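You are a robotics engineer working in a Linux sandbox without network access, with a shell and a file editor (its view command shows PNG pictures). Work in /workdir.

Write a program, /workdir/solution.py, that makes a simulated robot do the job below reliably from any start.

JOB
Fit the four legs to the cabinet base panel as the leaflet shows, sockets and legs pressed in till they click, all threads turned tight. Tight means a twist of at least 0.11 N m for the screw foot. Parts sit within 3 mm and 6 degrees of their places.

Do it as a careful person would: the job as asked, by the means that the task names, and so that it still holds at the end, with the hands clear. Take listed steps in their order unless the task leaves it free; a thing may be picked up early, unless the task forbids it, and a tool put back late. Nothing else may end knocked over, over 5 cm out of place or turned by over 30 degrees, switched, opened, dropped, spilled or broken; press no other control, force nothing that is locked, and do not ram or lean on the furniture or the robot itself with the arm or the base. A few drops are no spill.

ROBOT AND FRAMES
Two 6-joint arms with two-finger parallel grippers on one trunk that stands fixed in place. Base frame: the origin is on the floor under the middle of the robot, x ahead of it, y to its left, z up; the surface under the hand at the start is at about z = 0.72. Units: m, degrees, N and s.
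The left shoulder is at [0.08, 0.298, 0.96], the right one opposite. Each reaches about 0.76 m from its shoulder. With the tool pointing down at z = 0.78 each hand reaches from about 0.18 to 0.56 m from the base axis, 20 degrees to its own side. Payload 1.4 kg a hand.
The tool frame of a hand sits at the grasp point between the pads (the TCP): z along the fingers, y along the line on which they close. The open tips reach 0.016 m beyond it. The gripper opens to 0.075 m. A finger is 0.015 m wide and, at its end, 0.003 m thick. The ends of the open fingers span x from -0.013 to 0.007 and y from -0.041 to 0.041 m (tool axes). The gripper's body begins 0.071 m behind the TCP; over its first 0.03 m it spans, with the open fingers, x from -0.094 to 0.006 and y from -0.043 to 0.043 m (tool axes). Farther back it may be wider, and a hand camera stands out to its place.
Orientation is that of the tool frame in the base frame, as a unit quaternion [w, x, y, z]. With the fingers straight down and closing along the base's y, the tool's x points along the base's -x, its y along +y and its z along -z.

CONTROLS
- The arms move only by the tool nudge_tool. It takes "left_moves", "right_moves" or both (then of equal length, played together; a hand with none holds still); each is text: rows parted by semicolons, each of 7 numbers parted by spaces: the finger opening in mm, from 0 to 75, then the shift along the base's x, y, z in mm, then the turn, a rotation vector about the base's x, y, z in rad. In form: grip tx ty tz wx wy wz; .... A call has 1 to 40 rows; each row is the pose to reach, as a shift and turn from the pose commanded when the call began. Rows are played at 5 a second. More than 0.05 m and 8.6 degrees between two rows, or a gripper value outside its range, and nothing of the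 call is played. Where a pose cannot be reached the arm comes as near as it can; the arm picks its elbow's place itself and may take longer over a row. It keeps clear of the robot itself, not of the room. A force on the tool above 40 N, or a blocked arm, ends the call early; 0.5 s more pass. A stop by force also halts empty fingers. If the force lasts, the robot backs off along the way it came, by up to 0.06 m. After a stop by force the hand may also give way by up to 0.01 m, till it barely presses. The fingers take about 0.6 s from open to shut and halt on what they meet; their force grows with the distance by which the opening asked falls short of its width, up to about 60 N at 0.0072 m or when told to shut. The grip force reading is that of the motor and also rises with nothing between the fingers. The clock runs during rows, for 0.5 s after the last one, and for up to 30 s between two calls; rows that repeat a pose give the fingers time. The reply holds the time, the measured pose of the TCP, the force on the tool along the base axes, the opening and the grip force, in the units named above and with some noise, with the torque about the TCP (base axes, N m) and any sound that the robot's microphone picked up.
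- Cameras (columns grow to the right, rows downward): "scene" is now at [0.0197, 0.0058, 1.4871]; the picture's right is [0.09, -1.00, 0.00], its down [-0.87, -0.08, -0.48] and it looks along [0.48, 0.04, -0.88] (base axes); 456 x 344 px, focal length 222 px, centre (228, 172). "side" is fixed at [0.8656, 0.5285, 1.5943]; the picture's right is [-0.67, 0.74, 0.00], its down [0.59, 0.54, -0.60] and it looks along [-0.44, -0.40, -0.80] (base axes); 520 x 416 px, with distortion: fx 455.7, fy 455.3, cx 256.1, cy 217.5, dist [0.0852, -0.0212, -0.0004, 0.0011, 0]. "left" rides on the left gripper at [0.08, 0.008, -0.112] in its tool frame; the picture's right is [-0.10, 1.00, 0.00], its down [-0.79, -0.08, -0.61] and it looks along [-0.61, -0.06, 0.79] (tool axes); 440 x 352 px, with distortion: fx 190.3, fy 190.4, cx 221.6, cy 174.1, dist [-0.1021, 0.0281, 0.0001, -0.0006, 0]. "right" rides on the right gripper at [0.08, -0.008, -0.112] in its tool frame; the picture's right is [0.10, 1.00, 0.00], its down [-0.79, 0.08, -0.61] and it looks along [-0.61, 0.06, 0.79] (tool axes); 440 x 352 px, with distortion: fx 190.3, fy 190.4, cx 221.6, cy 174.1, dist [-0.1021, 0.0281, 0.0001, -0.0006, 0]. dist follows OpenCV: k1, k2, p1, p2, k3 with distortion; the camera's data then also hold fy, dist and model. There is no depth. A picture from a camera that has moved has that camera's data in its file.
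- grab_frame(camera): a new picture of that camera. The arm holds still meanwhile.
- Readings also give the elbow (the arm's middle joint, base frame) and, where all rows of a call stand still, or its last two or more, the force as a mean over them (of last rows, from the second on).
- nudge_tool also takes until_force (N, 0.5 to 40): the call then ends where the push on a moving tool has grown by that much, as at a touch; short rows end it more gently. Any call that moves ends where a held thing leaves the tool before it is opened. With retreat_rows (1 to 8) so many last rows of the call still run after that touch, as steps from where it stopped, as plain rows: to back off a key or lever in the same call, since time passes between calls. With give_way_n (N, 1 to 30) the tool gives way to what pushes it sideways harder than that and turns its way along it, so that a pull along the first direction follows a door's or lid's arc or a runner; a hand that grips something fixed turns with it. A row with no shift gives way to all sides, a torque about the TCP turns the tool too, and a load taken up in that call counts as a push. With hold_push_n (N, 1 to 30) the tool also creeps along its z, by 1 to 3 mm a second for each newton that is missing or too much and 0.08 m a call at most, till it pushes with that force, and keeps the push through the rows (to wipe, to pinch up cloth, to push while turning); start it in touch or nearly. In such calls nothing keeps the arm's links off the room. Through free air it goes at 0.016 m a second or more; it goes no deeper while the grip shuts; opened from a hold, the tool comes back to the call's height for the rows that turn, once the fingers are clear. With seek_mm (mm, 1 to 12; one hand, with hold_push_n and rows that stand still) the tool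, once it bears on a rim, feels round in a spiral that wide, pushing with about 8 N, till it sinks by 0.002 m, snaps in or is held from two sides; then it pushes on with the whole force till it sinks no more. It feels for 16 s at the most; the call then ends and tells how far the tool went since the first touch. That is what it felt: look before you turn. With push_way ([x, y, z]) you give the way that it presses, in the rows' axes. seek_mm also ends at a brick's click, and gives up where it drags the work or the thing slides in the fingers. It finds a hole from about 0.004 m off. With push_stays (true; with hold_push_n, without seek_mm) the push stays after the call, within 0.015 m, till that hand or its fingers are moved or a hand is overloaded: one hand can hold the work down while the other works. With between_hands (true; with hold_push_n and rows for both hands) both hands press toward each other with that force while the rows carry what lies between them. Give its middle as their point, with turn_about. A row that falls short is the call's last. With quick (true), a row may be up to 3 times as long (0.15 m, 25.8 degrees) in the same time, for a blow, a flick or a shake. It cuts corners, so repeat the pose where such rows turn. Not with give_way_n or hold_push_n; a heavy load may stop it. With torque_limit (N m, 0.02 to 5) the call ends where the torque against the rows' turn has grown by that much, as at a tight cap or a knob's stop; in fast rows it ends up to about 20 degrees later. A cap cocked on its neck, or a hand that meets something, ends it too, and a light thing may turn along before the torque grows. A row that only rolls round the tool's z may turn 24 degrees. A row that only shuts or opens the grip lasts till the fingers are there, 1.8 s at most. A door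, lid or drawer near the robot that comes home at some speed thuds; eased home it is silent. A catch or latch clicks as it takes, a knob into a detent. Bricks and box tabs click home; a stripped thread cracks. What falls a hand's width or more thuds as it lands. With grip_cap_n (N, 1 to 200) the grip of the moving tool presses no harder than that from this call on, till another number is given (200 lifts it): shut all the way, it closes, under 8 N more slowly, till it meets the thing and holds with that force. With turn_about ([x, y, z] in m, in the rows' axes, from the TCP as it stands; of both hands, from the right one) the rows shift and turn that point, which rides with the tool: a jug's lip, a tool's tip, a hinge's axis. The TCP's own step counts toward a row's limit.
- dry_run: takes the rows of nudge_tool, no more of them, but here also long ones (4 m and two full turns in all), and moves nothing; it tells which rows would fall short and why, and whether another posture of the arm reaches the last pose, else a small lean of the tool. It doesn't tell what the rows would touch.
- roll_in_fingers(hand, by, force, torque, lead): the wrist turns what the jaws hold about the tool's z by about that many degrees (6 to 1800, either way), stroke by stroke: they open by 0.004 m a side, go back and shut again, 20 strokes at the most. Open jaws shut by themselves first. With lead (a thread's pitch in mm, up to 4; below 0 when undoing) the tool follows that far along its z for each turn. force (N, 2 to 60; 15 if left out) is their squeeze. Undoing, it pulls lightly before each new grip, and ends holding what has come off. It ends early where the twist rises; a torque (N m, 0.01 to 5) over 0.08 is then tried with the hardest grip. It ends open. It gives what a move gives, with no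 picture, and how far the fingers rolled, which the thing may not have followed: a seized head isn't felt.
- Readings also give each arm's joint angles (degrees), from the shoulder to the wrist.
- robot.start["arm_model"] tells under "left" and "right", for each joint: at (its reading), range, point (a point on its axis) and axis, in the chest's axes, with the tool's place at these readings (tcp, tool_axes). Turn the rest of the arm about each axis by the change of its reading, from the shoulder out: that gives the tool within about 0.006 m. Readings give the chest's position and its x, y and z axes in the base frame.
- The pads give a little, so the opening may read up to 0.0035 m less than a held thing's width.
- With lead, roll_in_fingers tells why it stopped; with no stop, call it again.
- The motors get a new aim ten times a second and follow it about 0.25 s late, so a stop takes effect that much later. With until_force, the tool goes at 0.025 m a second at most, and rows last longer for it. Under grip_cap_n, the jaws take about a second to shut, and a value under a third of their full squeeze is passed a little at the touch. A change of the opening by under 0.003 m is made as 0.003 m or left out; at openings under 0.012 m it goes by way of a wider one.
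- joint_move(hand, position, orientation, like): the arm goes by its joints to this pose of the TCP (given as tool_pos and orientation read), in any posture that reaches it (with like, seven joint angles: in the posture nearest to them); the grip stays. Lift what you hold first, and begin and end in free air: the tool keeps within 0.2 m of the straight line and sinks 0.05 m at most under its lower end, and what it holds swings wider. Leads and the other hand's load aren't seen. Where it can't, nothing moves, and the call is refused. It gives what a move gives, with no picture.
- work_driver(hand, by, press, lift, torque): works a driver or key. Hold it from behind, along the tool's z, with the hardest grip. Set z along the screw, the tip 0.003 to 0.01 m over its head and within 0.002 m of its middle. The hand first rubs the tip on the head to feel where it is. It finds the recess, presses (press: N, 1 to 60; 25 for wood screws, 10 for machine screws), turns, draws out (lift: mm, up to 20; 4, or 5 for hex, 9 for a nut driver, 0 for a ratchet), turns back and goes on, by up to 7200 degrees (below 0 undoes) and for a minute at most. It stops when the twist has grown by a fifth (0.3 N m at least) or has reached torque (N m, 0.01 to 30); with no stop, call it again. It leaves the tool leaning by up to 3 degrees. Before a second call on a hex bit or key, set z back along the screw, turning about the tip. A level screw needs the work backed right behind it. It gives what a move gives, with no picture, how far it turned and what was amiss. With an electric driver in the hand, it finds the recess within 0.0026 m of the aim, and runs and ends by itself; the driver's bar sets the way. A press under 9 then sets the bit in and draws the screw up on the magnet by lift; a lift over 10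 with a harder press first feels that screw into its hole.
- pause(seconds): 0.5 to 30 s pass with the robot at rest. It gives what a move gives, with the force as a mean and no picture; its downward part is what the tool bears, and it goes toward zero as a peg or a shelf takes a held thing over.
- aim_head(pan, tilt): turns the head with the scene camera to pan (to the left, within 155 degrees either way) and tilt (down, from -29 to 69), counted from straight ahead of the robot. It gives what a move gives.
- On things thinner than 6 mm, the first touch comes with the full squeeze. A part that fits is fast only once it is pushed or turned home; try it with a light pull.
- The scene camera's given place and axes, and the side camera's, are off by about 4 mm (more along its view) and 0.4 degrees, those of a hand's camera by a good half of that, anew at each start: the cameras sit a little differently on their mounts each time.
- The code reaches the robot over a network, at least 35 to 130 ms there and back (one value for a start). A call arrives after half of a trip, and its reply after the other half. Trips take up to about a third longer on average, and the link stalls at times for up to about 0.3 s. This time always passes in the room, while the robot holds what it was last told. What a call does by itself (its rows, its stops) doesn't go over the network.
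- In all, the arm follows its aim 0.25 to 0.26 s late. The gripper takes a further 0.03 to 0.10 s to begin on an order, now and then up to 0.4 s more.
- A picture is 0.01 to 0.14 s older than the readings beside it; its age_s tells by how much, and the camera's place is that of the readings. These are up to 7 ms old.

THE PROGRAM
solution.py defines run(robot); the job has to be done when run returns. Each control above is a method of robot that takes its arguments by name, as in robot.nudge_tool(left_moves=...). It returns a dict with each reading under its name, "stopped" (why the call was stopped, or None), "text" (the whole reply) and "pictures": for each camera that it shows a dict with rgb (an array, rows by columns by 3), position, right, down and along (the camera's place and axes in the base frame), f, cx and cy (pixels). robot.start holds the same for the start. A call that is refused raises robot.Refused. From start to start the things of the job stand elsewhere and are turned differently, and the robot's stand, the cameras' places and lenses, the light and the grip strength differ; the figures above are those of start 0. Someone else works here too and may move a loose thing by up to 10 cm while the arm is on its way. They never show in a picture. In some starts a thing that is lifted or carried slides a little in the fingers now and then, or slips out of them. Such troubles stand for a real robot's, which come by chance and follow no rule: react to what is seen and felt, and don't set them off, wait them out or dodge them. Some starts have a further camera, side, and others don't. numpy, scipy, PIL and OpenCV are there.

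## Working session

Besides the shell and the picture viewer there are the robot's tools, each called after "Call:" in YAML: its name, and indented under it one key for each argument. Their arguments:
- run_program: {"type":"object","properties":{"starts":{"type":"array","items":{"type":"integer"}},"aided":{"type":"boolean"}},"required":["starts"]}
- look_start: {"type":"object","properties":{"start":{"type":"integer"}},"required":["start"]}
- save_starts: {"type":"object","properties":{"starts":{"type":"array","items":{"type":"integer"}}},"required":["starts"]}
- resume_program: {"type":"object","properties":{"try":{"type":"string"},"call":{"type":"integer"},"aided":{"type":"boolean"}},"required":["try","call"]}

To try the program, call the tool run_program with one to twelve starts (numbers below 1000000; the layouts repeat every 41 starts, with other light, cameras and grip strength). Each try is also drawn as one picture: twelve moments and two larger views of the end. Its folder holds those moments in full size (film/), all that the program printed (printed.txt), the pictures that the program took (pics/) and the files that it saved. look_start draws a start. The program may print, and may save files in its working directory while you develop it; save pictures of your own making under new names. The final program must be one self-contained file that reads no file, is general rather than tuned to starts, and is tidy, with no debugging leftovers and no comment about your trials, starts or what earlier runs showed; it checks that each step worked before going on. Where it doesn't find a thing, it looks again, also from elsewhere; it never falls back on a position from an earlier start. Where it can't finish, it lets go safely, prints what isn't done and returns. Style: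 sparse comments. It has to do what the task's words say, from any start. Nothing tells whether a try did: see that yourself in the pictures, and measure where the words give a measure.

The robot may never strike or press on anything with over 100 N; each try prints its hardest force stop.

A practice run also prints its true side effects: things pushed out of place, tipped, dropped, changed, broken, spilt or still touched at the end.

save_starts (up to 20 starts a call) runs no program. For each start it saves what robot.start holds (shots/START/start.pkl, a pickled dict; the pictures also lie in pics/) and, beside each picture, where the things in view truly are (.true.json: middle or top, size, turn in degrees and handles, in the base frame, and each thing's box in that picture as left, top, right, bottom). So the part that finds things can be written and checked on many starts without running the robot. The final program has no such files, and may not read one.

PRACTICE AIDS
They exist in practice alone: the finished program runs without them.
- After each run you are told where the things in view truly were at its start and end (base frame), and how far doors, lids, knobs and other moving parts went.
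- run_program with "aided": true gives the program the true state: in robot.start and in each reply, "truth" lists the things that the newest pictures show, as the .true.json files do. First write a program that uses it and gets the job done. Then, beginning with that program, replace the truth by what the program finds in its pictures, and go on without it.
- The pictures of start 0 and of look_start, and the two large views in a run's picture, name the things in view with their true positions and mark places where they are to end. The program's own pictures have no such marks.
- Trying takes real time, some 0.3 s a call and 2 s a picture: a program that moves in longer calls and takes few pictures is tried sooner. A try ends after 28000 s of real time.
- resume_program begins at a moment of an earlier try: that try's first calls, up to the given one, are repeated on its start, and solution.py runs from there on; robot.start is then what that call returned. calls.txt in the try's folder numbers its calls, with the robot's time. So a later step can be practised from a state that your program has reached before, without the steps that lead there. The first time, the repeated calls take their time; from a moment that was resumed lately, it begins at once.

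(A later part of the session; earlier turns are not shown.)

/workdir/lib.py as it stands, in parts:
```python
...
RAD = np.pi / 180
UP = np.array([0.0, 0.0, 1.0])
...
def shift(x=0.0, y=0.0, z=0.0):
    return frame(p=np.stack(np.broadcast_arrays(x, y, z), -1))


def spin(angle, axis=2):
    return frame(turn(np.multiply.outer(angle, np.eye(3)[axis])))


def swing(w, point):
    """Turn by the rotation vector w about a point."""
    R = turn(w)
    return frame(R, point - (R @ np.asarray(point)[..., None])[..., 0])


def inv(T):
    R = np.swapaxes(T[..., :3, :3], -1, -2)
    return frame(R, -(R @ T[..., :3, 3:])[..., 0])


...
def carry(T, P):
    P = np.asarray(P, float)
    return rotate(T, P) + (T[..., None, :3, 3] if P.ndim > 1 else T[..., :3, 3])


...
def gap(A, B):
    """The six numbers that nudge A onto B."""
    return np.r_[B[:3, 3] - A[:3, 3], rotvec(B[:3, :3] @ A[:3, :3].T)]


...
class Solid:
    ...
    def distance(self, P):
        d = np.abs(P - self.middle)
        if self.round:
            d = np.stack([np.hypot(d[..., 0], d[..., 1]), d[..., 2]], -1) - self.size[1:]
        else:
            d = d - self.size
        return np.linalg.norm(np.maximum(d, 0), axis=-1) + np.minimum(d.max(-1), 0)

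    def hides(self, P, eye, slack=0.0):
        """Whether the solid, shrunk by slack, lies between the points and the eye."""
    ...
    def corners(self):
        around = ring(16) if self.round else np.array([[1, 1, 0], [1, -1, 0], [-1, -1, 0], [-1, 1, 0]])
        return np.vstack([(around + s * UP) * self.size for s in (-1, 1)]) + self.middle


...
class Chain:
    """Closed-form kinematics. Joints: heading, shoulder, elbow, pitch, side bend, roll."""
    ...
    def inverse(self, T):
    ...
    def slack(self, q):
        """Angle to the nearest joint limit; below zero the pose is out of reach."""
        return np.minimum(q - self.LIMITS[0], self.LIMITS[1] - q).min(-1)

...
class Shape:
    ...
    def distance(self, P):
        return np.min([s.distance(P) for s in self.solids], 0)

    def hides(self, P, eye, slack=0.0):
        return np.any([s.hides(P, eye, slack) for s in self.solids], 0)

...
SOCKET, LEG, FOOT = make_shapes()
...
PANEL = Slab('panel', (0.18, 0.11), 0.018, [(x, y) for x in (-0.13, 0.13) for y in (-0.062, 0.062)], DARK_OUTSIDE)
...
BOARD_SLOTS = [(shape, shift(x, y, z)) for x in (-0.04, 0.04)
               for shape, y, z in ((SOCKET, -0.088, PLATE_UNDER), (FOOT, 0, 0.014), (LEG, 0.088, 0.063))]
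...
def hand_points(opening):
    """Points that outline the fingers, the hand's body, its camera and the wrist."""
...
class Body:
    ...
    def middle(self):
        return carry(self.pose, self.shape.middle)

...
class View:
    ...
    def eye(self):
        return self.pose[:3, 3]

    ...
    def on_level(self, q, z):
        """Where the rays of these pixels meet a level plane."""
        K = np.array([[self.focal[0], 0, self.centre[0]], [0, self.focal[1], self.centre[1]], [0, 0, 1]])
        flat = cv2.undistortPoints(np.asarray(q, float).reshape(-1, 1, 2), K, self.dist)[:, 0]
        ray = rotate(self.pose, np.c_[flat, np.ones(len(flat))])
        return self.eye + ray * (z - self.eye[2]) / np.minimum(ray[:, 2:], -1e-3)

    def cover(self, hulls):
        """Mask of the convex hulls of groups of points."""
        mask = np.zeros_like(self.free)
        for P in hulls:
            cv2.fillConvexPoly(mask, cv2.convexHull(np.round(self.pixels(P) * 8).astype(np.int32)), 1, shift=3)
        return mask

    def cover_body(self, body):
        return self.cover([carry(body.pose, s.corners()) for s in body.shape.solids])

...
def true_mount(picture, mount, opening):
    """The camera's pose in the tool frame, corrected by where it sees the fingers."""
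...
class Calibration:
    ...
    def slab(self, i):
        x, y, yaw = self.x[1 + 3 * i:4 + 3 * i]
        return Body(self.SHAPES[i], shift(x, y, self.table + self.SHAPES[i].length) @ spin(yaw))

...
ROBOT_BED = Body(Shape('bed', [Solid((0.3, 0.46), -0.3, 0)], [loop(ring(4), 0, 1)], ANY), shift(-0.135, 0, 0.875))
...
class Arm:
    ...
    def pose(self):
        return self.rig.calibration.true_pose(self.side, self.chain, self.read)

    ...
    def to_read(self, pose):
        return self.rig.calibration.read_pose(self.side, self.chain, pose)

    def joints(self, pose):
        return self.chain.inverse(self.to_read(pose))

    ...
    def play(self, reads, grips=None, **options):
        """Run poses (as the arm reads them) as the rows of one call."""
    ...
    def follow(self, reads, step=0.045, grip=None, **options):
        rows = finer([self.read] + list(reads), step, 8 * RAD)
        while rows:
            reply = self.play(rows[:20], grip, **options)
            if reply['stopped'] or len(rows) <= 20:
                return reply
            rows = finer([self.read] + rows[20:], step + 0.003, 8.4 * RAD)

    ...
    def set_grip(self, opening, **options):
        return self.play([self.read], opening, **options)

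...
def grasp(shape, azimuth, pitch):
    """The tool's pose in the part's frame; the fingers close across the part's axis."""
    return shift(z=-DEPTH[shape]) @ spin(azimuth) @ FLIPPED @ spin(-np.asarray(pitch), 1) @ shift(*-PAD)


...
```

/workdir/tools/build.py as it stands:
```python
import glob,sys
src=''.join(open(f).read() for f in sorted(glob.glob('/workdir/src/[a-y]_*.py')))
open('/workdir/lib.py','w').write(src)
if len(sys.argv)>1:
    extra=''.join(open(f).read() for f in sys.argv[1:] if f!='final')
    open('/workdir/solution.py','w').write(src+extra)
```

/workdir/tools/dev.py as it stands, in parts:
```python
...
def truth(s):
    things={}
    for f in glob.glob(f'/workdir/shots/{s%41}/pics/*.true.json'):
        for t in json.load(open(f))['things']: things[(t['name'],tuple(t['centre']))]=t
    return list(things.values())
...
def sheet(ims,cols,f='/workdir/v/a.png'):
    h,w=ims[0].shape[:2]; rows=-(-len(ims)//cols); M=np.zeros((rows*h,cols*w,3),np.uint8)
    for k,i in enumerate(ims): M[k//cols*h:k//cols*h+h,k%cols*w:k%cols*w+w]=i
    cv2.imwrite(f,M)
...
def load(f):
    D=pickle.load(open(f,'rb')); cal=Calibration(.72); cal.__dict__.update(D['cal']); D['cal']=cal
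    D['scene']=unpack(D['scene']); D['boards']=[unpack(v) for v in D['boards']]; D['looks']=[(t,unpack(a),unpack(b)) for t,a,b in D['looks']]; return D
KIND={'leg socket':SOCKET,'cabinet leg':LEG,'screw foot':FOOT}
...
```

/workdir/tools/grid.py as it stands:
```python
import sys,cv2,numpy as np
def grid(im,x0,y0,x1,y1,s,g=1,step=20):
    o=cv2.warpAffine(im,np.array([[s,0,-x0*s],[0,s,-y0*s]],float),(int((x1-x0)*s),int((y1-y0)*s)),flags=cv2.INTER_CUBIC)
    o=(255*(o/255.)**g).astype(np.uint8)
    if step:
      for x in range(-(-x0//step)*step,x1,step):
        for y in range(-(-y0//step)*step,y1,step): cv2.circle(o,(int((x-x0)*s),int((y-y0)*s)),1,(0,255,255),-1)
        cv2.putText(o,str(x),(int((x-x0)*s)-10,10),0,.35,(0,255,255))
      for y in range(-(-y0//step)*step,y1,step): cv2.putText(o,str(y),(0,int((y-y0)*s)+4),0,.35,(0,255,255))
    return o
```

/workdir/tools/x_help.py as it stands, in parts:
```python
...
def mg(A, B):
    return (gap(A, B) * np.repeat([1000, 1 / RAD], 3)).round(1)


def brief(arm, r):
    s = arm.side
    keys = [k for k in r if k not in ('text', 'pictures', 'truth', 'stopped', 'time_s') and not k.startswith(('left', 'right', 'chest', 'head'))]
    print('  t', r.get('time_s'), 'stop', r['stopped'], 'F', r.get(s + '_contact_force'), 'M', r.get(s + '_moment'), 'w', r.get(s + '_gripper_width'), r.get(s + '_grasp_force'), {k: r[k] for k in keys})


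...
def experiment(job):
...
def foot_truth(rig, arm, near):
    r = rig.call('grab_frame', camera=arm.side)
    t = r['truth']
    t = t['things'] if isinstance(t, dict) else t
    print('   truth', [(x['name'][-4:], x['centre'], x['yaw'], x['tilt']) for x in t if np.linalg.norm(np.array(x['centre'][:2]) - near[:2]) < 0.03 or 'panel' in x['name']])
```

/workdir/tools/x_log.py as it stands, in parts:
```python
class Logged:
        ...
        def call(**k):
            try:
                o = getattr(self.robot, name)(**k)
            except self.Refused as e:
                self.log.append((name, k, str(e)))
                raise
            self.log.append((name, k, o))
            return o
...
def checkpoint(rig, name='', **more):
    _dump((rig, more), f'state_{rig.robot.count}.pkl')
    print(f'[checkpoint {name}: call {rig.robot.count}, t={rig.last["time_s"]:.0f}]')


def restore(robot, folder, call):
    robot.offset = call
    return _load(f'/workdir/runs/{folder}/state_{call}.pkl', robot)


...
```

```bash
cd /workdir; python3 - <<'E'
import pickle
log=pickle.load(open('runs/010_start0/log.pkl','rb'))
print(log[-2][2]['text'])
log=pickle.load(open('runs/011_start0/log.pkl','rb'))
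print(log[1][2]['text'])
E
cat > tools/x_exp.py <<'E'


def job(robot):
    rig, more = restore(robot, '010_start0', 92)
    local, cal, arm = more['local'], rig.calibration, rig.arms[0]
    seat = cal.slab(0).pose @ local
    top = (arm.pose @ arm.held.pose)[:3, 3]
    top[:2] = seat[:2, 3]
    arm.held = None
    az = np.arange(-360, 361, 5) * RAD
    for pitch in (0, 10, 20, 30):
        s = arm.chain.slack(arm.joints(shift(*top) @ grasp(FOOT, az, pitch * RAD)))
        print(pitch, az[(s > 3 * RAD) & (np.abs(az) < np.pi)] / RAD)
    arm.set_grip(0.06)
    pitch = 10 * RAD
    s = arm.chain.slack(arm.joints(shift(*top) @ grasp(FOOT, az, pitch)))
    now = np.arctan2(-arm.pose[1, 0], -arm.pose[0, 0])
    k = np.abs(az - now).argmin()
    lo = hi = k
    while s[lo - 1] > 4 * RAD: lo -= 1
    while s[hi + 1] > 4 * RAD: hi += 1
    print('now', now / RAD, az[lo] / RAD, az[hi] / RAD)
    hi = az[hi]
    span = (hi - az[lo]) // (30 * RAD) * 30 * RAD
    lo = hi - span

    def arc(a, b, z0, z1):
        n = int(abs(b - a) / (8 * RAD)) + 1
        return arm.to_read(shift(*top[:2], np.linspace(z0, z1, n + 1)[1:]) @ grasp(FOOT, np.linspace(a, b, n + 1)[1:], pitch))
    arm.follow(arc(now, hi, top[2], top[2]))
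    z = top[2]
    for k in range(14):
        brief(arm, arm.set_grip(0, grip_cap_n=15))
        z1 = z - 0.002 * span / (2 * np.pi)
        r = arm.play(arc(hi, lo, z, z1), torque_limit=0.25)
        brief(arm, r)
        print('   z', z1 * 1000, mg(shift(*top[:2], z1) @ grasp(FOOT, lo, pitch), arm.pose))
        foot_truth(rig, arm, seat[:3, 3])
        checkpoint(rig, 'stroke', local=local, top=top, z=z1, hi=hi, lo=lo)
        if r['stopped']:
            break
        z = z1
        arm.set_grip(0.06)
        arm.play(arc(lo, hi, z, z))


run = experiment(job)
E
python3 tools/build.py tools/x_log.py tools/x_help.py tools/x_exp.py; python3 -c "import solution"
```

```text
time_s: 151.2
left_tool_pos: [0.4777, 0.1901, 0.8493]
left_orientation: [-0.013, 0.865, 0.501, -0.017]
left_contact_force: [3.4, -1.2, 4.6]
left_mean force: [2.14, -0.71, 3.13]
left_moment: [-0.12, 0.07, -0.03]
left_gripper_width: 0.0455
left_grasp_force: 59.7
left_joint angles: [20.3, 40.2, 0.0, 80.0, 62.1, 89.5, -99.6]
left_elbow: [0.2389, 0.234, 1.1619]
right_tool_pos: [0.1106, -0.4899, 0.9996]
right_orientation: [0.001, 0.573, 0.82, -0.002]
right_contact_force: [-0.1, -0.6, 1.0]
right_mean force: [0.0, -0.04, -0.04]
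right_moment: [0.02, 0.02, 0.01]
right_gripper_width: 0.0749
right_grasp_force: 0.1
right_joint angles: [-74.1, -6.9, 0.0, 106.6, 80.2, 90.2, -4.2]
right_elbow: [0.057, -0.289, 1.2219]
left joints allow a turn about the tool's z of: [10.0, -220.0]
chest position: [-0.0001, -0.0, 0.96]
chest axes: [[1.0, 0.0, 0.0001], [0.0, 1.0, 0.0], [-0.0001, 0.0, 1.0]]
head pan, tilt: [0.0, 60.1]
time_s: 178.3
left_tool_pos: [0.4737, 0.1838, 0.8499]
left_orientation: [-0.014, 0.934, 0.356, -0.02]
left_contact_force: [0.0, 1.7, 0.6]
left_moment: [-0.08, 0.0, -0.01]
left_gripper_width: 0.0465
left_grasp_force: 11.7
left_joint angles: [20.8, 37.3, 0.0, 84.7, 60.8, 89.6, -117.6]
left_elbow: [0.228, 0.2358, 1.17]
right_tool_pos: [0.1106, -0.4898, 0.9996]
right_orientation: [0.0, 0.573, 0.82, -0.002]
right_contact_force: [0.1, 0.7, 0.5]
right_moment: [0.01, -0.01, -0.02]
right_gripper_width: 0.0749
right_grasp_force: 0.0
right_joint angles: [-74.1, -6.9, 0.0, 106.6, 80.2, 90.2, -4.2]
right_elbow: [0.057, -0.289, 1.2219]
chest position: [-0.0, -0.0, 0.96]
chest axes: [[1.0, 0.0, 0.0], [0.0, 1.0, 0.0], [0.0, 0.0, 1.0]]
head pan, tilt: [0.0, 60.1]
fingers rolled: 3.0
strokes: 3
stopped: the arm has no room for the strokes
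```

Call:
resume_program:
  try: "runs/010_start0"
  call: 92
  aided: true

```text
start 0: the program ran to its end; ended at 240 s after 31 calls; force stops 0; side effects: leg foot0 is still touched; picture: runs/012_start0/film.png
truly, at the start (base frame, m): cabinet base panel middle [0.54, 0.05, 0.729], turned -90.0 degrees; leg socket middle [0.409, 0.262, 0.739], turned 123.0 degrees; leg socket middle [0.555, 0.307, 0.756], turned 0.0 degrees; leg socket middle [0.59, -0.205, 0.756], turned 177.0 degrees; leg socket middle [0.449, -0.081, 0.757], turned 128.0 degrees; cabinet leg middle [0.475, 0.483, 0.767], turned 0.0 degrees; cabinet leg middle [0.555, 0.483, 0.767], turned 0.0 degrees; cabinet leg middle [0.581, -0.381, 0.767], turned 177.0 degrees; cabinet leg middle [0.501, -0.377, 0.767], turned 177.0 degrees; screw foot middle [0.475, 0.395, 0.744], turned 0.0 degrees; screw foot middle [0.555, 0.395, 0.744], turned 0.0 degrees; screw foot middle [0.586, -0.293, 0.744], turned 177.0 degrees; screw foot middle [0.506, -0.289, 0.744], turned 177.0 degrees; pine parts board middle [0.515, 0.395, 0.733], turned 0.0 degrees; brown parts board middle [0.546, -0.291, 0.733], turned 177.0 degrees
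truly, at the end (base frame, m): cabinet base panel middle [0.541, 0.051, 0.729], turned -90.0 degrees; leg socket middle [0.409, 0.262, 0.739], turned 123.0 degrees; leg socket middle [0.48, 0.182, 0.747], turned -90.0 degrees; leg socket middle [0.59, -0.205, 0.756], turned 177.0 degrees; leg socket middle [0.449, -0.079, 0.757], turned 128.0 degrees; cabinet leg middle [0.48, 0.182, 0.786], turned -88.0 degrees; cabinet leg middle [0.555, 0.483, 0.767], turned 0.0 degrees; cabinet leg middle [0.581, -0.381, 0.767], turned 177.0 degrees; cabinet leg middle [0.501, -0.377, 0.767], turned 177.0 degrees; screw foot middle [0.48, 0.182, 0.825], turned -80.0 degrees; screw foot middle [0.555, 0.395, 0.744], turned 0.0 degrees; screw foot middle [0.586, -0.293, 0.744], turned 177.0 degrees; screw foot middle [0.506, -0.289, 0.744], turned 177.0 degrees; pine parts board middle [0.515, 0.395, 0.733], turned 0.0 degrees; cabinet leaflet middle [0.781, -0.022, 0.853], turned -88.0 degrees
-90.0, 0), (' leg', [0.478, 0.18, 0.786], -88.0, 0), ('foot', [0.478, 0.18, 0.833], 71.0, 0)]
[checkpoint stroke: call 98, t=167]
  t 176.0 stop None F [-0.2, 0.7, -0.2] M [-0.01, -0.34, -0.01] w 0.0458 15.9 {}
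  t 182.3 stop None F [1.0, -1.5, -0.3] M [-0.06, -0.24, 0.09] w 0.0458 15.4 {}
   z 846.7624290974801 [-0.2 -0.7 -0.6  0.2  0.9  0.4]
   truth [('anel', [0.54, 0.051, 0.729], -90.0, 0), ('cket', [0.478, 0.181, 0.747], -90.0, 0), (' leg', [0.478, 0.181, 0.786], -88.0, 0), ('foot', [0.478, 0.181, 0.831], -138.0, 0)]
[checkpoint stroke: call 103, t=182]
  t 191.0 stop None F [0.6, -0.4, -0.4] M [0.01, -0.09, -0.02] w 0.0458 16.1 {}
  t 198.9 stop None F [-10.2, 0.4, -0.3] M [0.09, -0.38, 0.09] w 0.0455 16.4 {}
   z 845.5957624308135 [ 1.1  0.3 -0.6  0.5  0.6  0.5]
   truth [('anel', [0.541, 0.051, 0.729], -90.0, 0), ('cket', [0.48, 0.181, 0.747], -90.0, 0), (' leg', [0.48, 0.182, 0.786], -88.0, 0), ('foot', [0.48, 0.182, 0.829], 13.0, 0)]
[checkpoint stroke: call 108, t=199]
  t 207.6 stop None F [-5.3, 1.6, 1.2] M [-0.05, -0.35, 0.04] w 0.0455 15.6 {}
  t 213.9 stop None F [5.2, -1.2, 0.0] M [-0.07, -0.07, 0.07] w 0.0455 16.0 {}
   z 844.4290957641468 [ 1.4  0.2 -0.6  0.5  0.2  0.3]
   truth [('anel', [0.541, 0.051, 0.729], -90.0, 0), ('cket', [0.48, 0.182, 0.747], -90.0, 0), (' leg', [0.48, 0.182, 0.786], -88.0, 0), ('foot', [0.48, 0.181, 0.827], 164.0, 0)]
[checkpoint stroke: call 113, t=214]
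  t 223.0 stop None F [4.2, -0.9, 1.0] M [0.02, 0.04, -0.04] w 0.0455 15.8 {}
  t 229.0 stop None F [5.0, -1.6, 2.5] M [-0.03, 0.25, 0.1] w 0.0455 15.3 {}
   z 843.2624290974802 [ 0.9  0.7  0.8 -0.  -0.5  0.4]
   truth [('anel', [0.541, 0.051, 0.729], -90.0, 0), ('cket', [0.48, 0.182, 0.747], -90.0, 0), (' leg', [0.48, 0.182, 0.786], -88.0, 0), ('foot', [0.48, 0.182, 0.826], -45.0, 0)]
[checkpoint stroke: call 118, t=229]
  t 237.7 stop None F [2.2, -0.7, 0.5] M [0.01, 0.09, -0.01] w 0.0455 15.8 {}
  t 239.9 stop stopped in row 6 (left hand): the torque grew by the amount asked; the commanded pose is now the measured one F [-2.0, 0.5, 0.4] M [-0.03, 0.01, 0.0] w 0.0455 15.9 {'stopped in row 6 (left hand)': 'the torque grew by the amount asked; the commanded pose is now the measured one'}
   z 842.0957624308135 [ -5.   -8.    1.6  -0.1  -0.  173.7]
   truth [('anel', [0.541, 0.051, 0.729], -90.0, 0), ('cket', [0.48, 0.182, 0.747], -90.0, 0), (' leg', [0.48, 0.182, 0.786], -88.0, 0), ('foot', [0.48, 0.182, 0.825], -80.0, 0)]
[checkpoint stroke: call 123, t=240]
```

```bash
cd /workdir; cat > tools/x_exp.py <<'E'


def job(robot):
    rig, more = restore(robot, '012_start0', 123)
    cal, arm = rig.calibration, rig.arms[0]
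    top = (arm.pose @ inv(grasp(FOOT, 0, 10 * RAD)))[:3, 3]
    start = arm.read
    total = 0
    for cap, n in ((15, 7), (30, 5), (60, 5)):
        arm.set_grip(0, grip_cap_n=cap)
        for k in range(n):
            s0 = arm.read
            r = arm.play([swing(-a * RAD * UP, s0[:3, 3]) @ s0 for a in (2, 4, 6, 8, 8, 8)])
            print(cap, 'turned', round(-gap(start, arm.read)[5] / RAD, 1), r['left_moment'], r['left_gripper_width'], r['left_grasp_force'], r.get('heard'), r['stopped'], end='')
            t = rig.call('grab_frame', camera='left')['truth']
            t = t['things'] if isinstance(t, dict) else t
            print([x['yaw'] for x in t if np.linalg.norm(np.array(x['centre'][:2]) - top[:2]) < 0.03 or 'panel' in x['name']])


run = experiment(job)
E
python3 tools/build.py tools/x_log.py tools/x_help.py tools/x_exp.py; python3 -c "import solution"; head -c 900 runs/012_start0/printed.txt
```

```text
0 [-130. -125. -120. -115. -110. -105. -100.  -95.  -90.  -85.  -80.  -75.  -70.  -65.  -60.  -55.  -50.  -45.  -40.  -35.  -30.  -25.  -20.  -15.  -10.   -5.    0.    5.   10.   15.   20.   25.   30.
   35.   40.   45.   50.   55.   60.   65.   70.   75.   80.   85.   90.   95.]
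10 [-125. -120. -115. -110. -105. -100.  -95.  -90.  -85.  -80.  -75.  -70.  -65.  -60.  -55.  -50.  -45.  -40.  -35.  -30.  -25.  -20.  -15.  -10.   -5.    0.    5.   10.   15.   20.   25.   30.   35.
   40.   45.   50.   55.   60.   65.   70.   75.   80.   85.   90.   95.]
20 [-120. -115. -110. -105. -100.  -95.  -90.  -85.  -80.  -75.  -70.  -65.  -60.  -55.  -50.  -45.  -40.  -35.  -30.  -25.  -20.  -15.  -10.   -5.    0.    5.   10.   15.   20.   25.   30.   35.   40.
   45.   50.   55.   60.   65.   70.   75.   80.   85.   90.]
30 [-115. -110. -105. -100.  -95.  -90.  -85.  -80.  -75.  -70.  -65.  -60.  -5
```

Call:
resume_program:
  try: "runs/012_start0"
  call: 123
  aided: true

```text
start 0: the program ran to its end; ended at 273 s after 37 calls; force stops 0; side effects: leg foot0 is still touched; picture: runs/013_start0/film.png
truly, at the start (base frame, m): cabinet base panel middle [0.54, 0.05, 0.729], turned -90.0 degrees; leg socket middle [0.409, 0.262, 0.739], turned 123.0 degrees; leg socket middle [0.555, 0.307, 0.756], turned 0.0 degrees; leg socket middle [0.59, -0.205, 0.756], turned 177.0 degrees; leg socket middle [0.449, -0.081, 0.757], turned 128.0 degrees; cabinet leg middle [0.475, 0.483, 0.767], turned 0.0 degrees; cabinet leg middle [0.555, 0.483, 0.767], turned 0.0 degrees; cabinet leg middle [0.581, -0.381, 0.767], turned 177.0 degrees; cabinet leg middle [0.501, -0.377, 0.767], turned 177.0 degrees; screw foot middle [0.475, 0.395, 0.744], turned 0.0 degrees; screw foot middle [0.555, 0.395, 0.744], turned 0.0 degrees; screw foot middle [0.586, -0.293, 0.744], turned 177.0 degrees; screw foot middle [0.506, -0.289, 0.744], turned 177.0 degrees; pine parts board middle [0.515, 0.395, 0.733], turned 0.0 degrees; brown parts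 board middle [0.546, -0.291, 0.733], turned 177.0 degrees
truly, at the end (base frame, m): cabinet base panel middle [0.389, 0.054, 0.729], turned -157.0 degrees; leg socket middle [0.409, 0.262, 0.739], turned 123.0 degrees; leg socket middle [0.484, 0.163, 0.747], turned -157.0 degrees; leg socket middle [0.58, -0.227, 0.756], turned 180.0 degrees; leg socket middle [0.224, 0.09, 0.756], turned 62.0 degrees; cabinet leg middle [0.484, 0.163, 0.786], turned -155.0 degrees; cabinet leg middle [0.555, 0.483, 0.767], turned 0.0 degrees; cabinet leg middle [0.578, -0.403, 0.767], turned -180.0 degrees; cabinet leg middle [0.498, -0.401, 0.767], turned 179.0 degrees; screw foot middle [0.484, 0.163, 0.825], turned -147.0 degrees; screw foot middle [0.555, 0.395, 0.744], turned 0.0 degrees; screw foot middle [0.578, -0.315, 0.744], turned 179.0 degrees; screw foot middle [0.499, -0.314, 0.744], turned 180.0 degrees; pine parts board middle [0.515, 0.395, 0.733], turned 0.0 degrees; cabinet leaflet middle [0.781, -0.022, 0.853], turned -88.0 degrees
15 turned 3.6 [-0.05, 0.06, 0.77] 0.0458 17.6 None None[-90.0, -91.0, -89.0, -81.0]
15 turned 12.6 [0.0, 0.0, 0.6] 0.0458 19.2 None None[-98.0, -98.0, -96.0, -88.0]
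15 turned 20.7 [0.04, -0.04, 0.55] 0.0465 18.2 None None[-98.0, -98.0, -96.0, -88.0]
15 turned 28.9 [-0.01, -0.16, 0.48] 0.0465 17.1 None None[-98.0, -98.0, -96.0, -88.0]
15 turned 37.7 [-0.1, -0.13, 0.42] 0.0455 12.4 None None[-98.0, -98.0, -96.0, -88.0]
15 turned 43.9 [-0.1, -0.22, 0.73] 0.0465 16.9 None None[-98.0, -98.0, -96.0, -88.0]
15 turned 52.4 [-0.23, -0.14, 0.63] 0.0473 19.1 None None[-98.0, -98.0, -96.0, -88.0]
30 turned 58.6 [-0.12, -0.09, 0.86] 0.0473 30.2 None None[-103.0, -103.0, -101.0, -94.0]
30 turned 67.3 [-0.42, -0.21, 0.82] 0.0465 27.4 None None[-103.0, -104.0, -102.0, -94.0]
30 turned 74.3 [-0.45, 0.04, 0.99] 0.0458 27.6 None None[-103.0, -104.0, -102.0, -94.0]
30 turned 79.7 [-0.61, 0.08, 1.33] 0.0465 30.2 None None[-105.0, -105.0, -103.0, -96.0]
30 turned 88.5 [-0.62, 0.19, 1.3] 0.0465 31.3 None None[-113.0, -113.0, -111.0, -104.0]
60 turned 98.4 [-0.58, 0.12, 1.01] 0.0465 60.0 None None[-123.0, -123.0, -121.0, -114.0]
60 turned 107.6 [-0.37, -0.03, 0.84] 0.0465 60.0 None None[-132.0, -133.0, -131.0, -123.0]
60 turned 116.4 [-0.42, -0.2, 0.63] 0.0465 60.3 None None[-141.0, -142.0, -140.0, -132.0]
60 turned 123.8 [-0.45, 0.16, 0.72] 0.0465 60.0 None None[-149.0, -149.0, -147.0, -140.0]
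60 turned 131.6 [-0.43, 0.07, 0.8] 0.0465 59.9 None None[-157.0, -157.0, -155.0, -147.0]
```

```bash
cd /workdir
cd tools; cat > t10.py <<'E'
from dev import *
st=start(0)
chains={s:Chain(st['arm_model'][s],np.array(st['chest position'])) for s in('left','right')}
az=np.arange(-180,181,5)*RAD
def longest(ok):
    best=cur=0
    for o in ok:
        cur=cur+1 if o else 0; best=max(best,cur)
    return max(best-1,0)*5
rows=[]
for s in range(40):
    T=truth(s); p=[t for t in T if 'panel' in t['name']][0]
    P=shift(*p['centre'][:2],.738)@spin(p['yaw']*RAD)
    seats=carry(P,PANEL.seats)
    for k,c in enumerate(seats):
        side=min(chains,key=lambda s:np.linalg.norm((c-chains[s].base)[:2])); ch=chains[side]
        r=np.linalg.norm((c-ch.base)[:2])
        others=[Body(LEG,shift(*o+[0,0,.09])) for j,o in enumerate(seats)]+[Body(FOOT,shift(*o+[0,0,.104])) for j,o in enumerate(seats) if j!=k and np.linalg.norm((o-ch.base)[:2])>r]
        out=[]
        for pitch in range(0,60,5):
            tool=shift(*c+[0,0,.110])@grasp(FOOT,az,pitch*RAD)
            ok=ch.slack(ch.inverse(tool))>4*RAD
            pts=carry(tool,hand_points(.06)); room=np.min([o.distance(pts) for o in others],0).min(1)
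            out.append(longest(ok&(room>.004)))
        rows.append((r,s,out))
rows.sort()
for r,s,o in rows[::8]+rows[-6:]: print(round(r,3),s,o)
E
python3 t10.py
```

```text
0.282 2 [230, 225, 220, 210, 205, 200, 190, 180, 175, 165, 160, 50]
0.377 36 [225, 220, 220, 210, 205, 200, 195, 190, 185, 175, 170, 165]
0.387 35 [225, 225, 215, 215, 205, 205, 195, 190, 185, 175, 170, 165]
0.405 18 [230, 220, 220, 210, 210, 200, 200, 190, 180, 180, 170, 170]
0.425 14 [225, 220, 215, 210, 210, 200, 195, 190, 185, 180, 175, 165]
0.429 6 [225, 220, 220, 210, 210, 200, 200, 190, 185, 180, 175, 170]
0.435 10 [225, 220, 215, 210, 210, 200, 200, 190, 185, 180, 175, 170]
0.451 1 [225, 225, 215, 215, 205, 205, 195, 195, 185, 185, 175, 165]
0.459 9 [225, 220, 215, 215, 205, 205, 195, 190, 185, 175, 175, 170]
0.481 37 [60, 220, 215, 215, 205, 195, 185, 180, 175, 175, 165, 165]
0.497 26 [35, 60, 215, 195, 185, 175, 175, 175, 165, 165, 165, 160]
0.506 5 [20, 25, 180, 175, 170, 170, 170, 165, 165, 165, 160, 160]
0.509 7 [15, 10, 165, 170, 170, 170, 170, 165, 160, 160, 160, 160]
0.521 18 [5, 0, 0, 120, 145, 150, 155, 160, 160, 160, 155, 155]
0.539 15 [0, 0, 0, 0, 95, 120, 135, 140, 140, 145, 145, 145]
0.547 29 [0, 0, 0, 0, 75, 105, 125, 135, 135, 140, 145, 145]
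0.555 0 [0, 0, 0, 0, 25, 95, 115, 125, 130, 135, 135, 135]
0.561 26 [0, 0, 0, 0, 0, 80, 105, 115, 125, 130, 135, 135]
0.575 9 [0, 0, 0, 0, 0, 35, 85, 105, 115, 125, 125, 130]
0.599 30 [0, 0, 0, 0, 0, 0, 25, 75, 90, 105, 110, 115]
0.606 17 [0, 0, 0, 0, 0, 0, 0, 60, 85, 95, 105, 115]
0.606 24 [0, 0, 0, 0, 0, 0, 0, 60, 85, 95, 105, 115]
0.606 29 [0, 0, 0, 0, 0, 0, 0, 60, 85, 95, 105, 115]
0.606 39 [0, 0, 0, 0, 0, 0, 0, 60, 85, 95, 105, 115]
0.607 12 [0, 0, 0, 0, 0, 0, 0, 55, 80, 95, 105, 110]
0.619 14 [0, 0, 0, 0, 0, 0, 0, 25, 65, 85, 95, 105]
```

```bash
cd /workdir/tools; cat > t11.py <<'E'
from dev import *
ims=[]
for r in('006_start2','006_start16'):
    D=load(f'/workdir/runs/{r}/data.pkl'); ims.append(cv2.resize(D['scene'].rgb[...,::-1],None,fx=1.7,fy=1.7,interpolation=cv2.INTER_CUBIC).clip(0,255).astype(np.uint8))
for s in(34,21):
    ims.append(cv2.resize(start(s)['pictures']['scene']['rgb'][...,::-1],None,fx=1.7,fy=1.7,interpolation=cv2.INTER_CUBIC))
sheet(ims,2)
for s in range(40):
    T=truth(s); B=[t for t in T if 'parts board' in t['name']]; p=[t for t in T if 'panel' in t['name']][0]
    out=[]
    for t in T:
        if t['name'] in KIND:
            c=np.array(t['centre'])
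            if min(np.linalg.norm(carry(shift(*b['centre'][:2],.747)@spin(b['yaw']*RAD)@S,sh.middle)-c) for b in B for sh,S in BOARD_SLOTS)>.01:
                out.append(f"{t['name'].split()[1][0].upper()}({c[0]:.2f},{c[1]:.2f},{t['tilt']})")
    print(s,p['centre'][:2],p['yaw'],' '.join(out))
E
python3 t11.py
```

```text
0 [0.54, 0.05] -90.0 S(0.41,0.26,0) S(0.45,-0.08,0)
1 [0.54, 0.0] -90.0 S(0.38,0.29,0) S(0.60,0.20,12) S(0.59,-0.20,47) S(0.45,-0.14,0)
2 [0.423, -0.08] 180.0 S(0.35,0.27,0) S(0.54,0.15,46) S(0.36,-0.24,26) L(0.46,0.50,90) F(0.57,-0.36,56)
3 [0.489, -0.052] -89.0 S(0.34,0.27,26) S(0.51,-0.24,9) S(0.43,-0.16,0) L(0.28,-0.48,90) F(0.56,0.32,55)
4 [0.49, -0.05] -90.0 S(0.37,0.15,41) S(0.54,0.17,0) S(0.34,-0.15,0)
5 [0.49, -0.05] -90.0 S(0.33,0.22,0) S(0.53,-0.25,14) S(0.44,-0.18,0) L(0.34,0.38,90) L(0.51,-0.48,0) L(0.42,-0.48,0) F(0.57,-0.38,55) F(0.42,-0.40,0)
6 [0.49, -0.05] -90.0 S(0.34,0.15,0) S(0.51,-0.25,43) S(0.41,-0.24,36) F(0.57,0.32,53)
7 [0.491, -0.043] -90.0 S(0.34,0.21,0) S(0.35,-0.16,26) L(0.49,-0.59,90) F(0.57,0.30,55) F(0.38,-0.55,56)
8 [0.49, -0.05] -90.0 S(0.33,0.27,0) S(0.40,-0.24,37) L(0.42,-0.57,90)Traceback (most recent call last):
  File "/workdir/tools/t11.py", line 14, in <module>
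    if min(np.linalg.norm(carry(shift(*b['centre'][:2],.747)@spin(b['yaw']*RAD)@S,sh.middle)-c) for b in B for sh,S in BOARD_SLOTS)>.01:
       ~~~^^^^^^^^^^^^^^^^^^^^^^^^^^^^^^^^^^^^^^^^^^^^^^^^^^^^^^^^^^^^^^^^^^^^^^^^^^^^^^^^^^^^^^^^^^^^^^^^^^^^^^^^^^^^^^^^^^^^^^^^^
ValueError: min() iterable argument is empty
```

View /workdir/v/a.png

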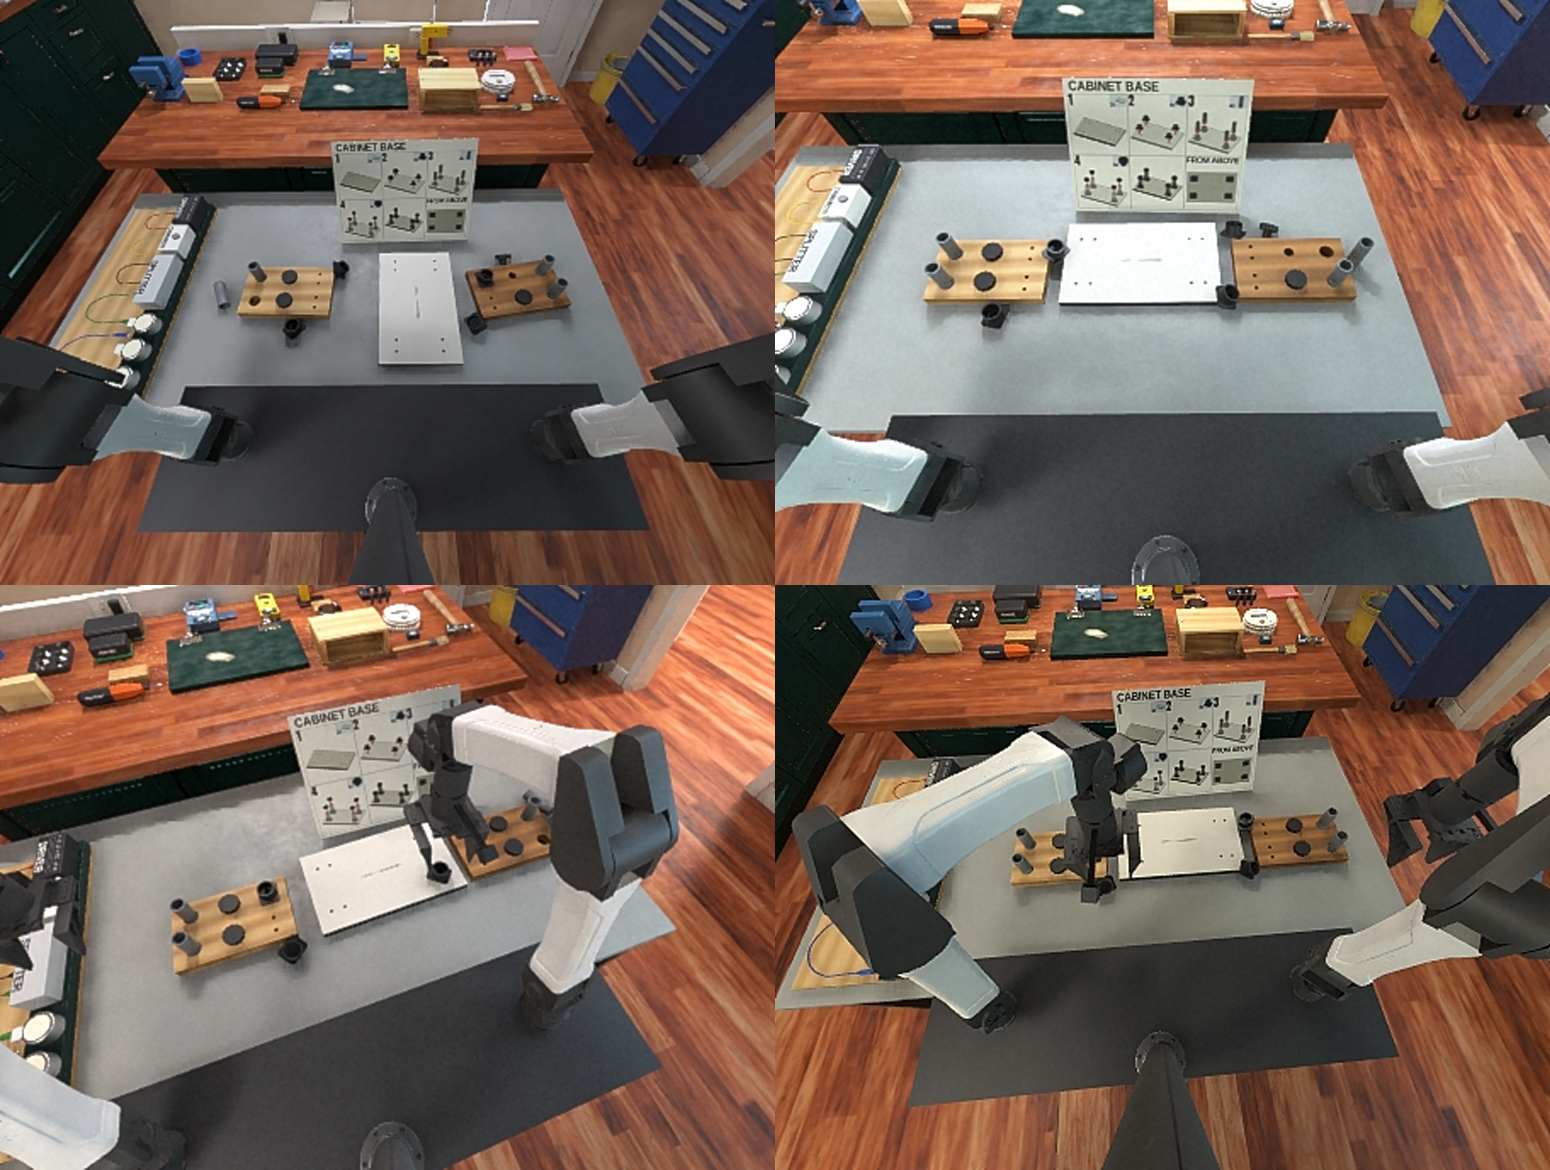

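```bash
cd /workdir/tools; cat > t11.py <<'E'
from dev import *
def loose(s):
    T=truth(s); out=[]
    for t in T:
        if t['name'] in KIND:
            z={'leg socket':.756,'cabinet leg':.767,'screw foot':.744}[t['name']]
            if t['tilt']>2 or abs(t['centre'][2]-z)>.0006: out.append(t)
    return out
if __name__=='__main__':
  for s in range(9,40):
    p=[t for t in truth(s) if 'panel' in t['name']][0]
    print(s,p['centre'][:2],p['yaw'],' '.join(f"{t['name'].split()[1][0].upper()}({t['centre'][0]:.2f},{t['centre'][1]:.2f},{t['tilt']})" for t in loose(s)))
E
python3 t11.py
cat > ../src/f_survey.py <<'E'


# ---------------------------------------------------------------- finding things

def smooth_where(values, weights, size):
    return cv2.GaussianBlur(values * weights[..., None], (0, 0), size) / (cv2.GaussianBlur(weights, (0, 0), size)[..., None] + 1e-6)


def oddities(view, calibration, parts):
    """What stands out from the bare table and slabs: (strength, place) of each blob, and points of larger things."""
    table, slabs = calibration.table, calibration.slabs()
    rows, columns = np.indices(view.grey.shape)
    P = view.on_level(np.stack([columns, rows], -1), table).reshape(*rows.shape, 3)
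    area = np.linalg.norm(np.cross(np.gradient(P, axis=0), np.gradient(P, axis=1)), axis=-1)
    scale = view.focal[0] / np.linalg.norm(view.eye - [*np.clip(view.eye[:2], (0.3, -0.3), (0.6, 0.3)), table])
    kernel = np.ones((2 * round(0.003 * scale) + 1,) * 2, np.uint8)
    panel = slabs[0]
    back = max(carry(panel.pose, PANEL.corners)[:, 0])
    region = (view.free > 0) & (area < 1e-4) & (P[..., 0] > 0.1) & (P[..., 0] < 0.8) & (np.abs(P[..., 1]) < 0.9)
    region &= ~ROBOT_BED.hides(P, view.eye, -0.01)
    region &= (P[..., 0] < back + 0.035) | (np.abs(P[..., 1] - panel.middle[1]) > 0.24)
    for part in parts + view.held:
        region &= cv2.dilate(view.cover_body(part), kernel, iterations=2) == 0
    bare, surfaces = region.copy(), []
    for slab in slabs:
        bare &= cv2.dilate(view.cover_body(slab), kernel) == 0
        top = view.cover([carry(slab.pose, slab.shape.corners[4:])])
        surfaces.append(region & (cv2.erode(top, kernel) > 0))
    tones = cv2.GaussianBlur(np.dstack([np.log(view.grey + 8), view.tones[..., 1] / (view.grey + 8)]), (0, 0), 0.002 * scale)
    near = bare & (np.linalg.norm(P - panel.middle, axis=-1) < 0.5)
    odd = np.zeros(view.grey.shape, np.float32)
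    for surface, sample_of, spread in zip([bare] + surfaces, [near] + surfaces, (0.06, 0.08, 0.16, 0.16)):
        if sample_of.sum() < 100:
            continue
        plain = surface & (np.abs(tones - np.median(tones[sample_of], 0)) < [0.45, 0.15]).all(-1)
        for size in (0.05, 0.025):
            miss = tones - smooth_where(tones, plain.astype(np.float32), size * scale)
            miss = np.linalg.norm(miss, axis=-1) / spread
            plain &= miss < 1.5
        odd[surface] = miss[surface]
    return odd, P, area
E
cd ..; python3 tools/build.py; cd tools; cat > t12.py <<'E'
from dev import *
ims=[]
for r in('006_start2','006_start16'):
    D=load(f'/workdir/runs/{r}/data.pkl')
    for v in [D['scene'],D['boards'][0],D['boards'][2]]:
        odd,P,area=oddities(v,D['cal'],[])
        im=np.hstack([v.rgb[...,::-1].astype(np.uint8),cv2.applyColorMap(np.clip(odd*40,0,255).astype(np.uint8),cv2.COLORMAP_INFERNO)])
        ims.append(cv2.resize(im,(800,310)))
sheet(ims,2)
E
python3 t12.py
```

```text
9 [0.547, -0.008] -89.0 S(0.41,0.27,26) S(0.62,0.25,26) S(0.47,-0.16,0)
10 [0.54, -0.05] -90.0 S(0.41,0.15,26) S(0.60,0.15,38) S(0.46,-0.20,0) L(0.28,0.28,90) F(0.62,0.29,55)
11 [0.53, -0.055] -90.0 S(0.40,0.24,0) S(0.45,-0.24,24) F(0.61,-0.38,55)
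12 [0.547, -0.1] -88.0 S(0.41,0.15,28) S(0.39,-0.31,0) L(0.46,0.42,90) F(0.64,-0.43,0)
13 [0.49, 0.0] -90.0 S(0.33,0.21,0) S(0.39,-0.19,12)
14 [0.546, -0.107] -92.0 S(0.39,0.14,0) S(0.41,-0.21,26) L(0.34,-0.59,90)
15 [0.49, -0.05] -90.0 S(0.34,0.17,0) S(0.47,0.15,12) S(0.36,-0.26,37) L(0.46,0.45,0)
16 [0.54, 0.05] -90.0 S(0.40,0.36,0) S(0.56,0.25,11) S(0.62,-0.17,29) S(0.44,-0.14,24) L(0.54,-0.45,0) F(0.62,-0.26,56)
17 [0.54, -0.1] -90.0 S(0.39,0.17,0) S(0.39,-0.32,0) L(0.37,0.39,90)
18 [0.49, 0.0] -90.0 S(0.42,0.20,14) S(0.36,-0.18,29) F(0.57,0.33,55)
19 [0.542, -0.061] -92.0 S(0.40,0.20,0) S(0.41,-0.20,26)
20 [0.473, -0.145] 86.0 S(0.35,0.15,0) S(0.42,-0.30,0) L(0.59,0.36,90) F(0.57,0.24,56)
21 [0.49, -0.1] -90.0 S(0.36,0.12,38) S(0.53,-0.30,14) S(0.38,-0.28,36)
22 [0.482, -0.155] -89.0 S(0.34,0.07,0) S(0.42,-0.30,0) L(0.61,0.32,90) F(0.56,-0.48,56)
23 [0.491, -0.093] -87.0 S(0.33,0.20,0) S(0.39,-0.26,36) L(0.45,-0.64,90) F(0.57,0.23,56) F(0.57,-0.47,56)
24 [0.54, -0.1] -90.0 S(0.41,0.11,29) S(0.45,-0.27,0) F(0.58,-0.61,55)
25 [0.54, 0.05] -90.0 S(0.39,0.34,0) S(0.62,0.28,7) S(0.60,-0.15,12) S(0.44,-0.15,12) F(0.58,-0.45,55)
26 [0.49, -0.1] -90.0 S(0.34,0.10,0) S(0.57,0.13,26) S(0.54,-0.31,13) S(0.35,-0.26,0) L(0.31,-0.57,90)
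27 [0.49, -0.05] -90.0 S(0.34,0.18,0) S(0.34,-0.28,22) L(0.48,0.48,90) F(0.57,0.32,56)
28 [0.54, -0.096] -89.0 S(0.41,0.10,37) S(0.59,0.11,13) S(0.48,-0.20,0)
29 [0.54, -0.1] -90.0 S(0.42,0.10,48) S(0.46,-0.28,34) L(0.47,-0.64,90) F(0.38,-0.56,0)
30 [0.542, -0.061] -93.0 S(0.38,0.18,0) S(0.47,-0.16,0) L(0.42,-0.54,90)
31 [0.483, 0.004] -90.0 S(0.34,0.30,0) S(0.39,-0.19,22)
32 [0.54, 0.0] -90.0 S(0.41,0.20,46) S(0.61,-0.24,32) S(0.43,-0.14,36) F(0.62,0.32,55)
33 [0.54, 0.0] -90.0 S(0.39,0.31,0) S(0.62,0.21,39) S(0.42,-0.14,34) L(0.29,0.36,90)
34 [0.482, -0.165] -89.0 S(0.35,0.08,28) S(0.47,-0.64,48) S(0.42,-0.29,0) L(0.55,-0.65,90)
35 [0.49, -0.05] -90.0 S(0.33,0.17,0) S(0.35,-0.15,26) L(0.66,0.40,90)
36 [0.479, -0.048] -90.0 S(0.37,0.21,31) S(0.38,-0.23,36) L(0.63,-0.49,90)
37 [0.476, -0.059] -94.0 S(0.38,-0.17,0)
38 [0.49, -0.05] -90.0 S(0.43,0.15,43) S(0.56,0.16,41) S(0.37,-0.26,34) L(0.55,-0.54,90) F(0.51,0.45,55)
39 [0.54, -0.1] -90.0 S(0.38,0.19,0) S(0.59,0.11,14) S(0.42,-0.30,18) L(0.66,0.36,90)
```

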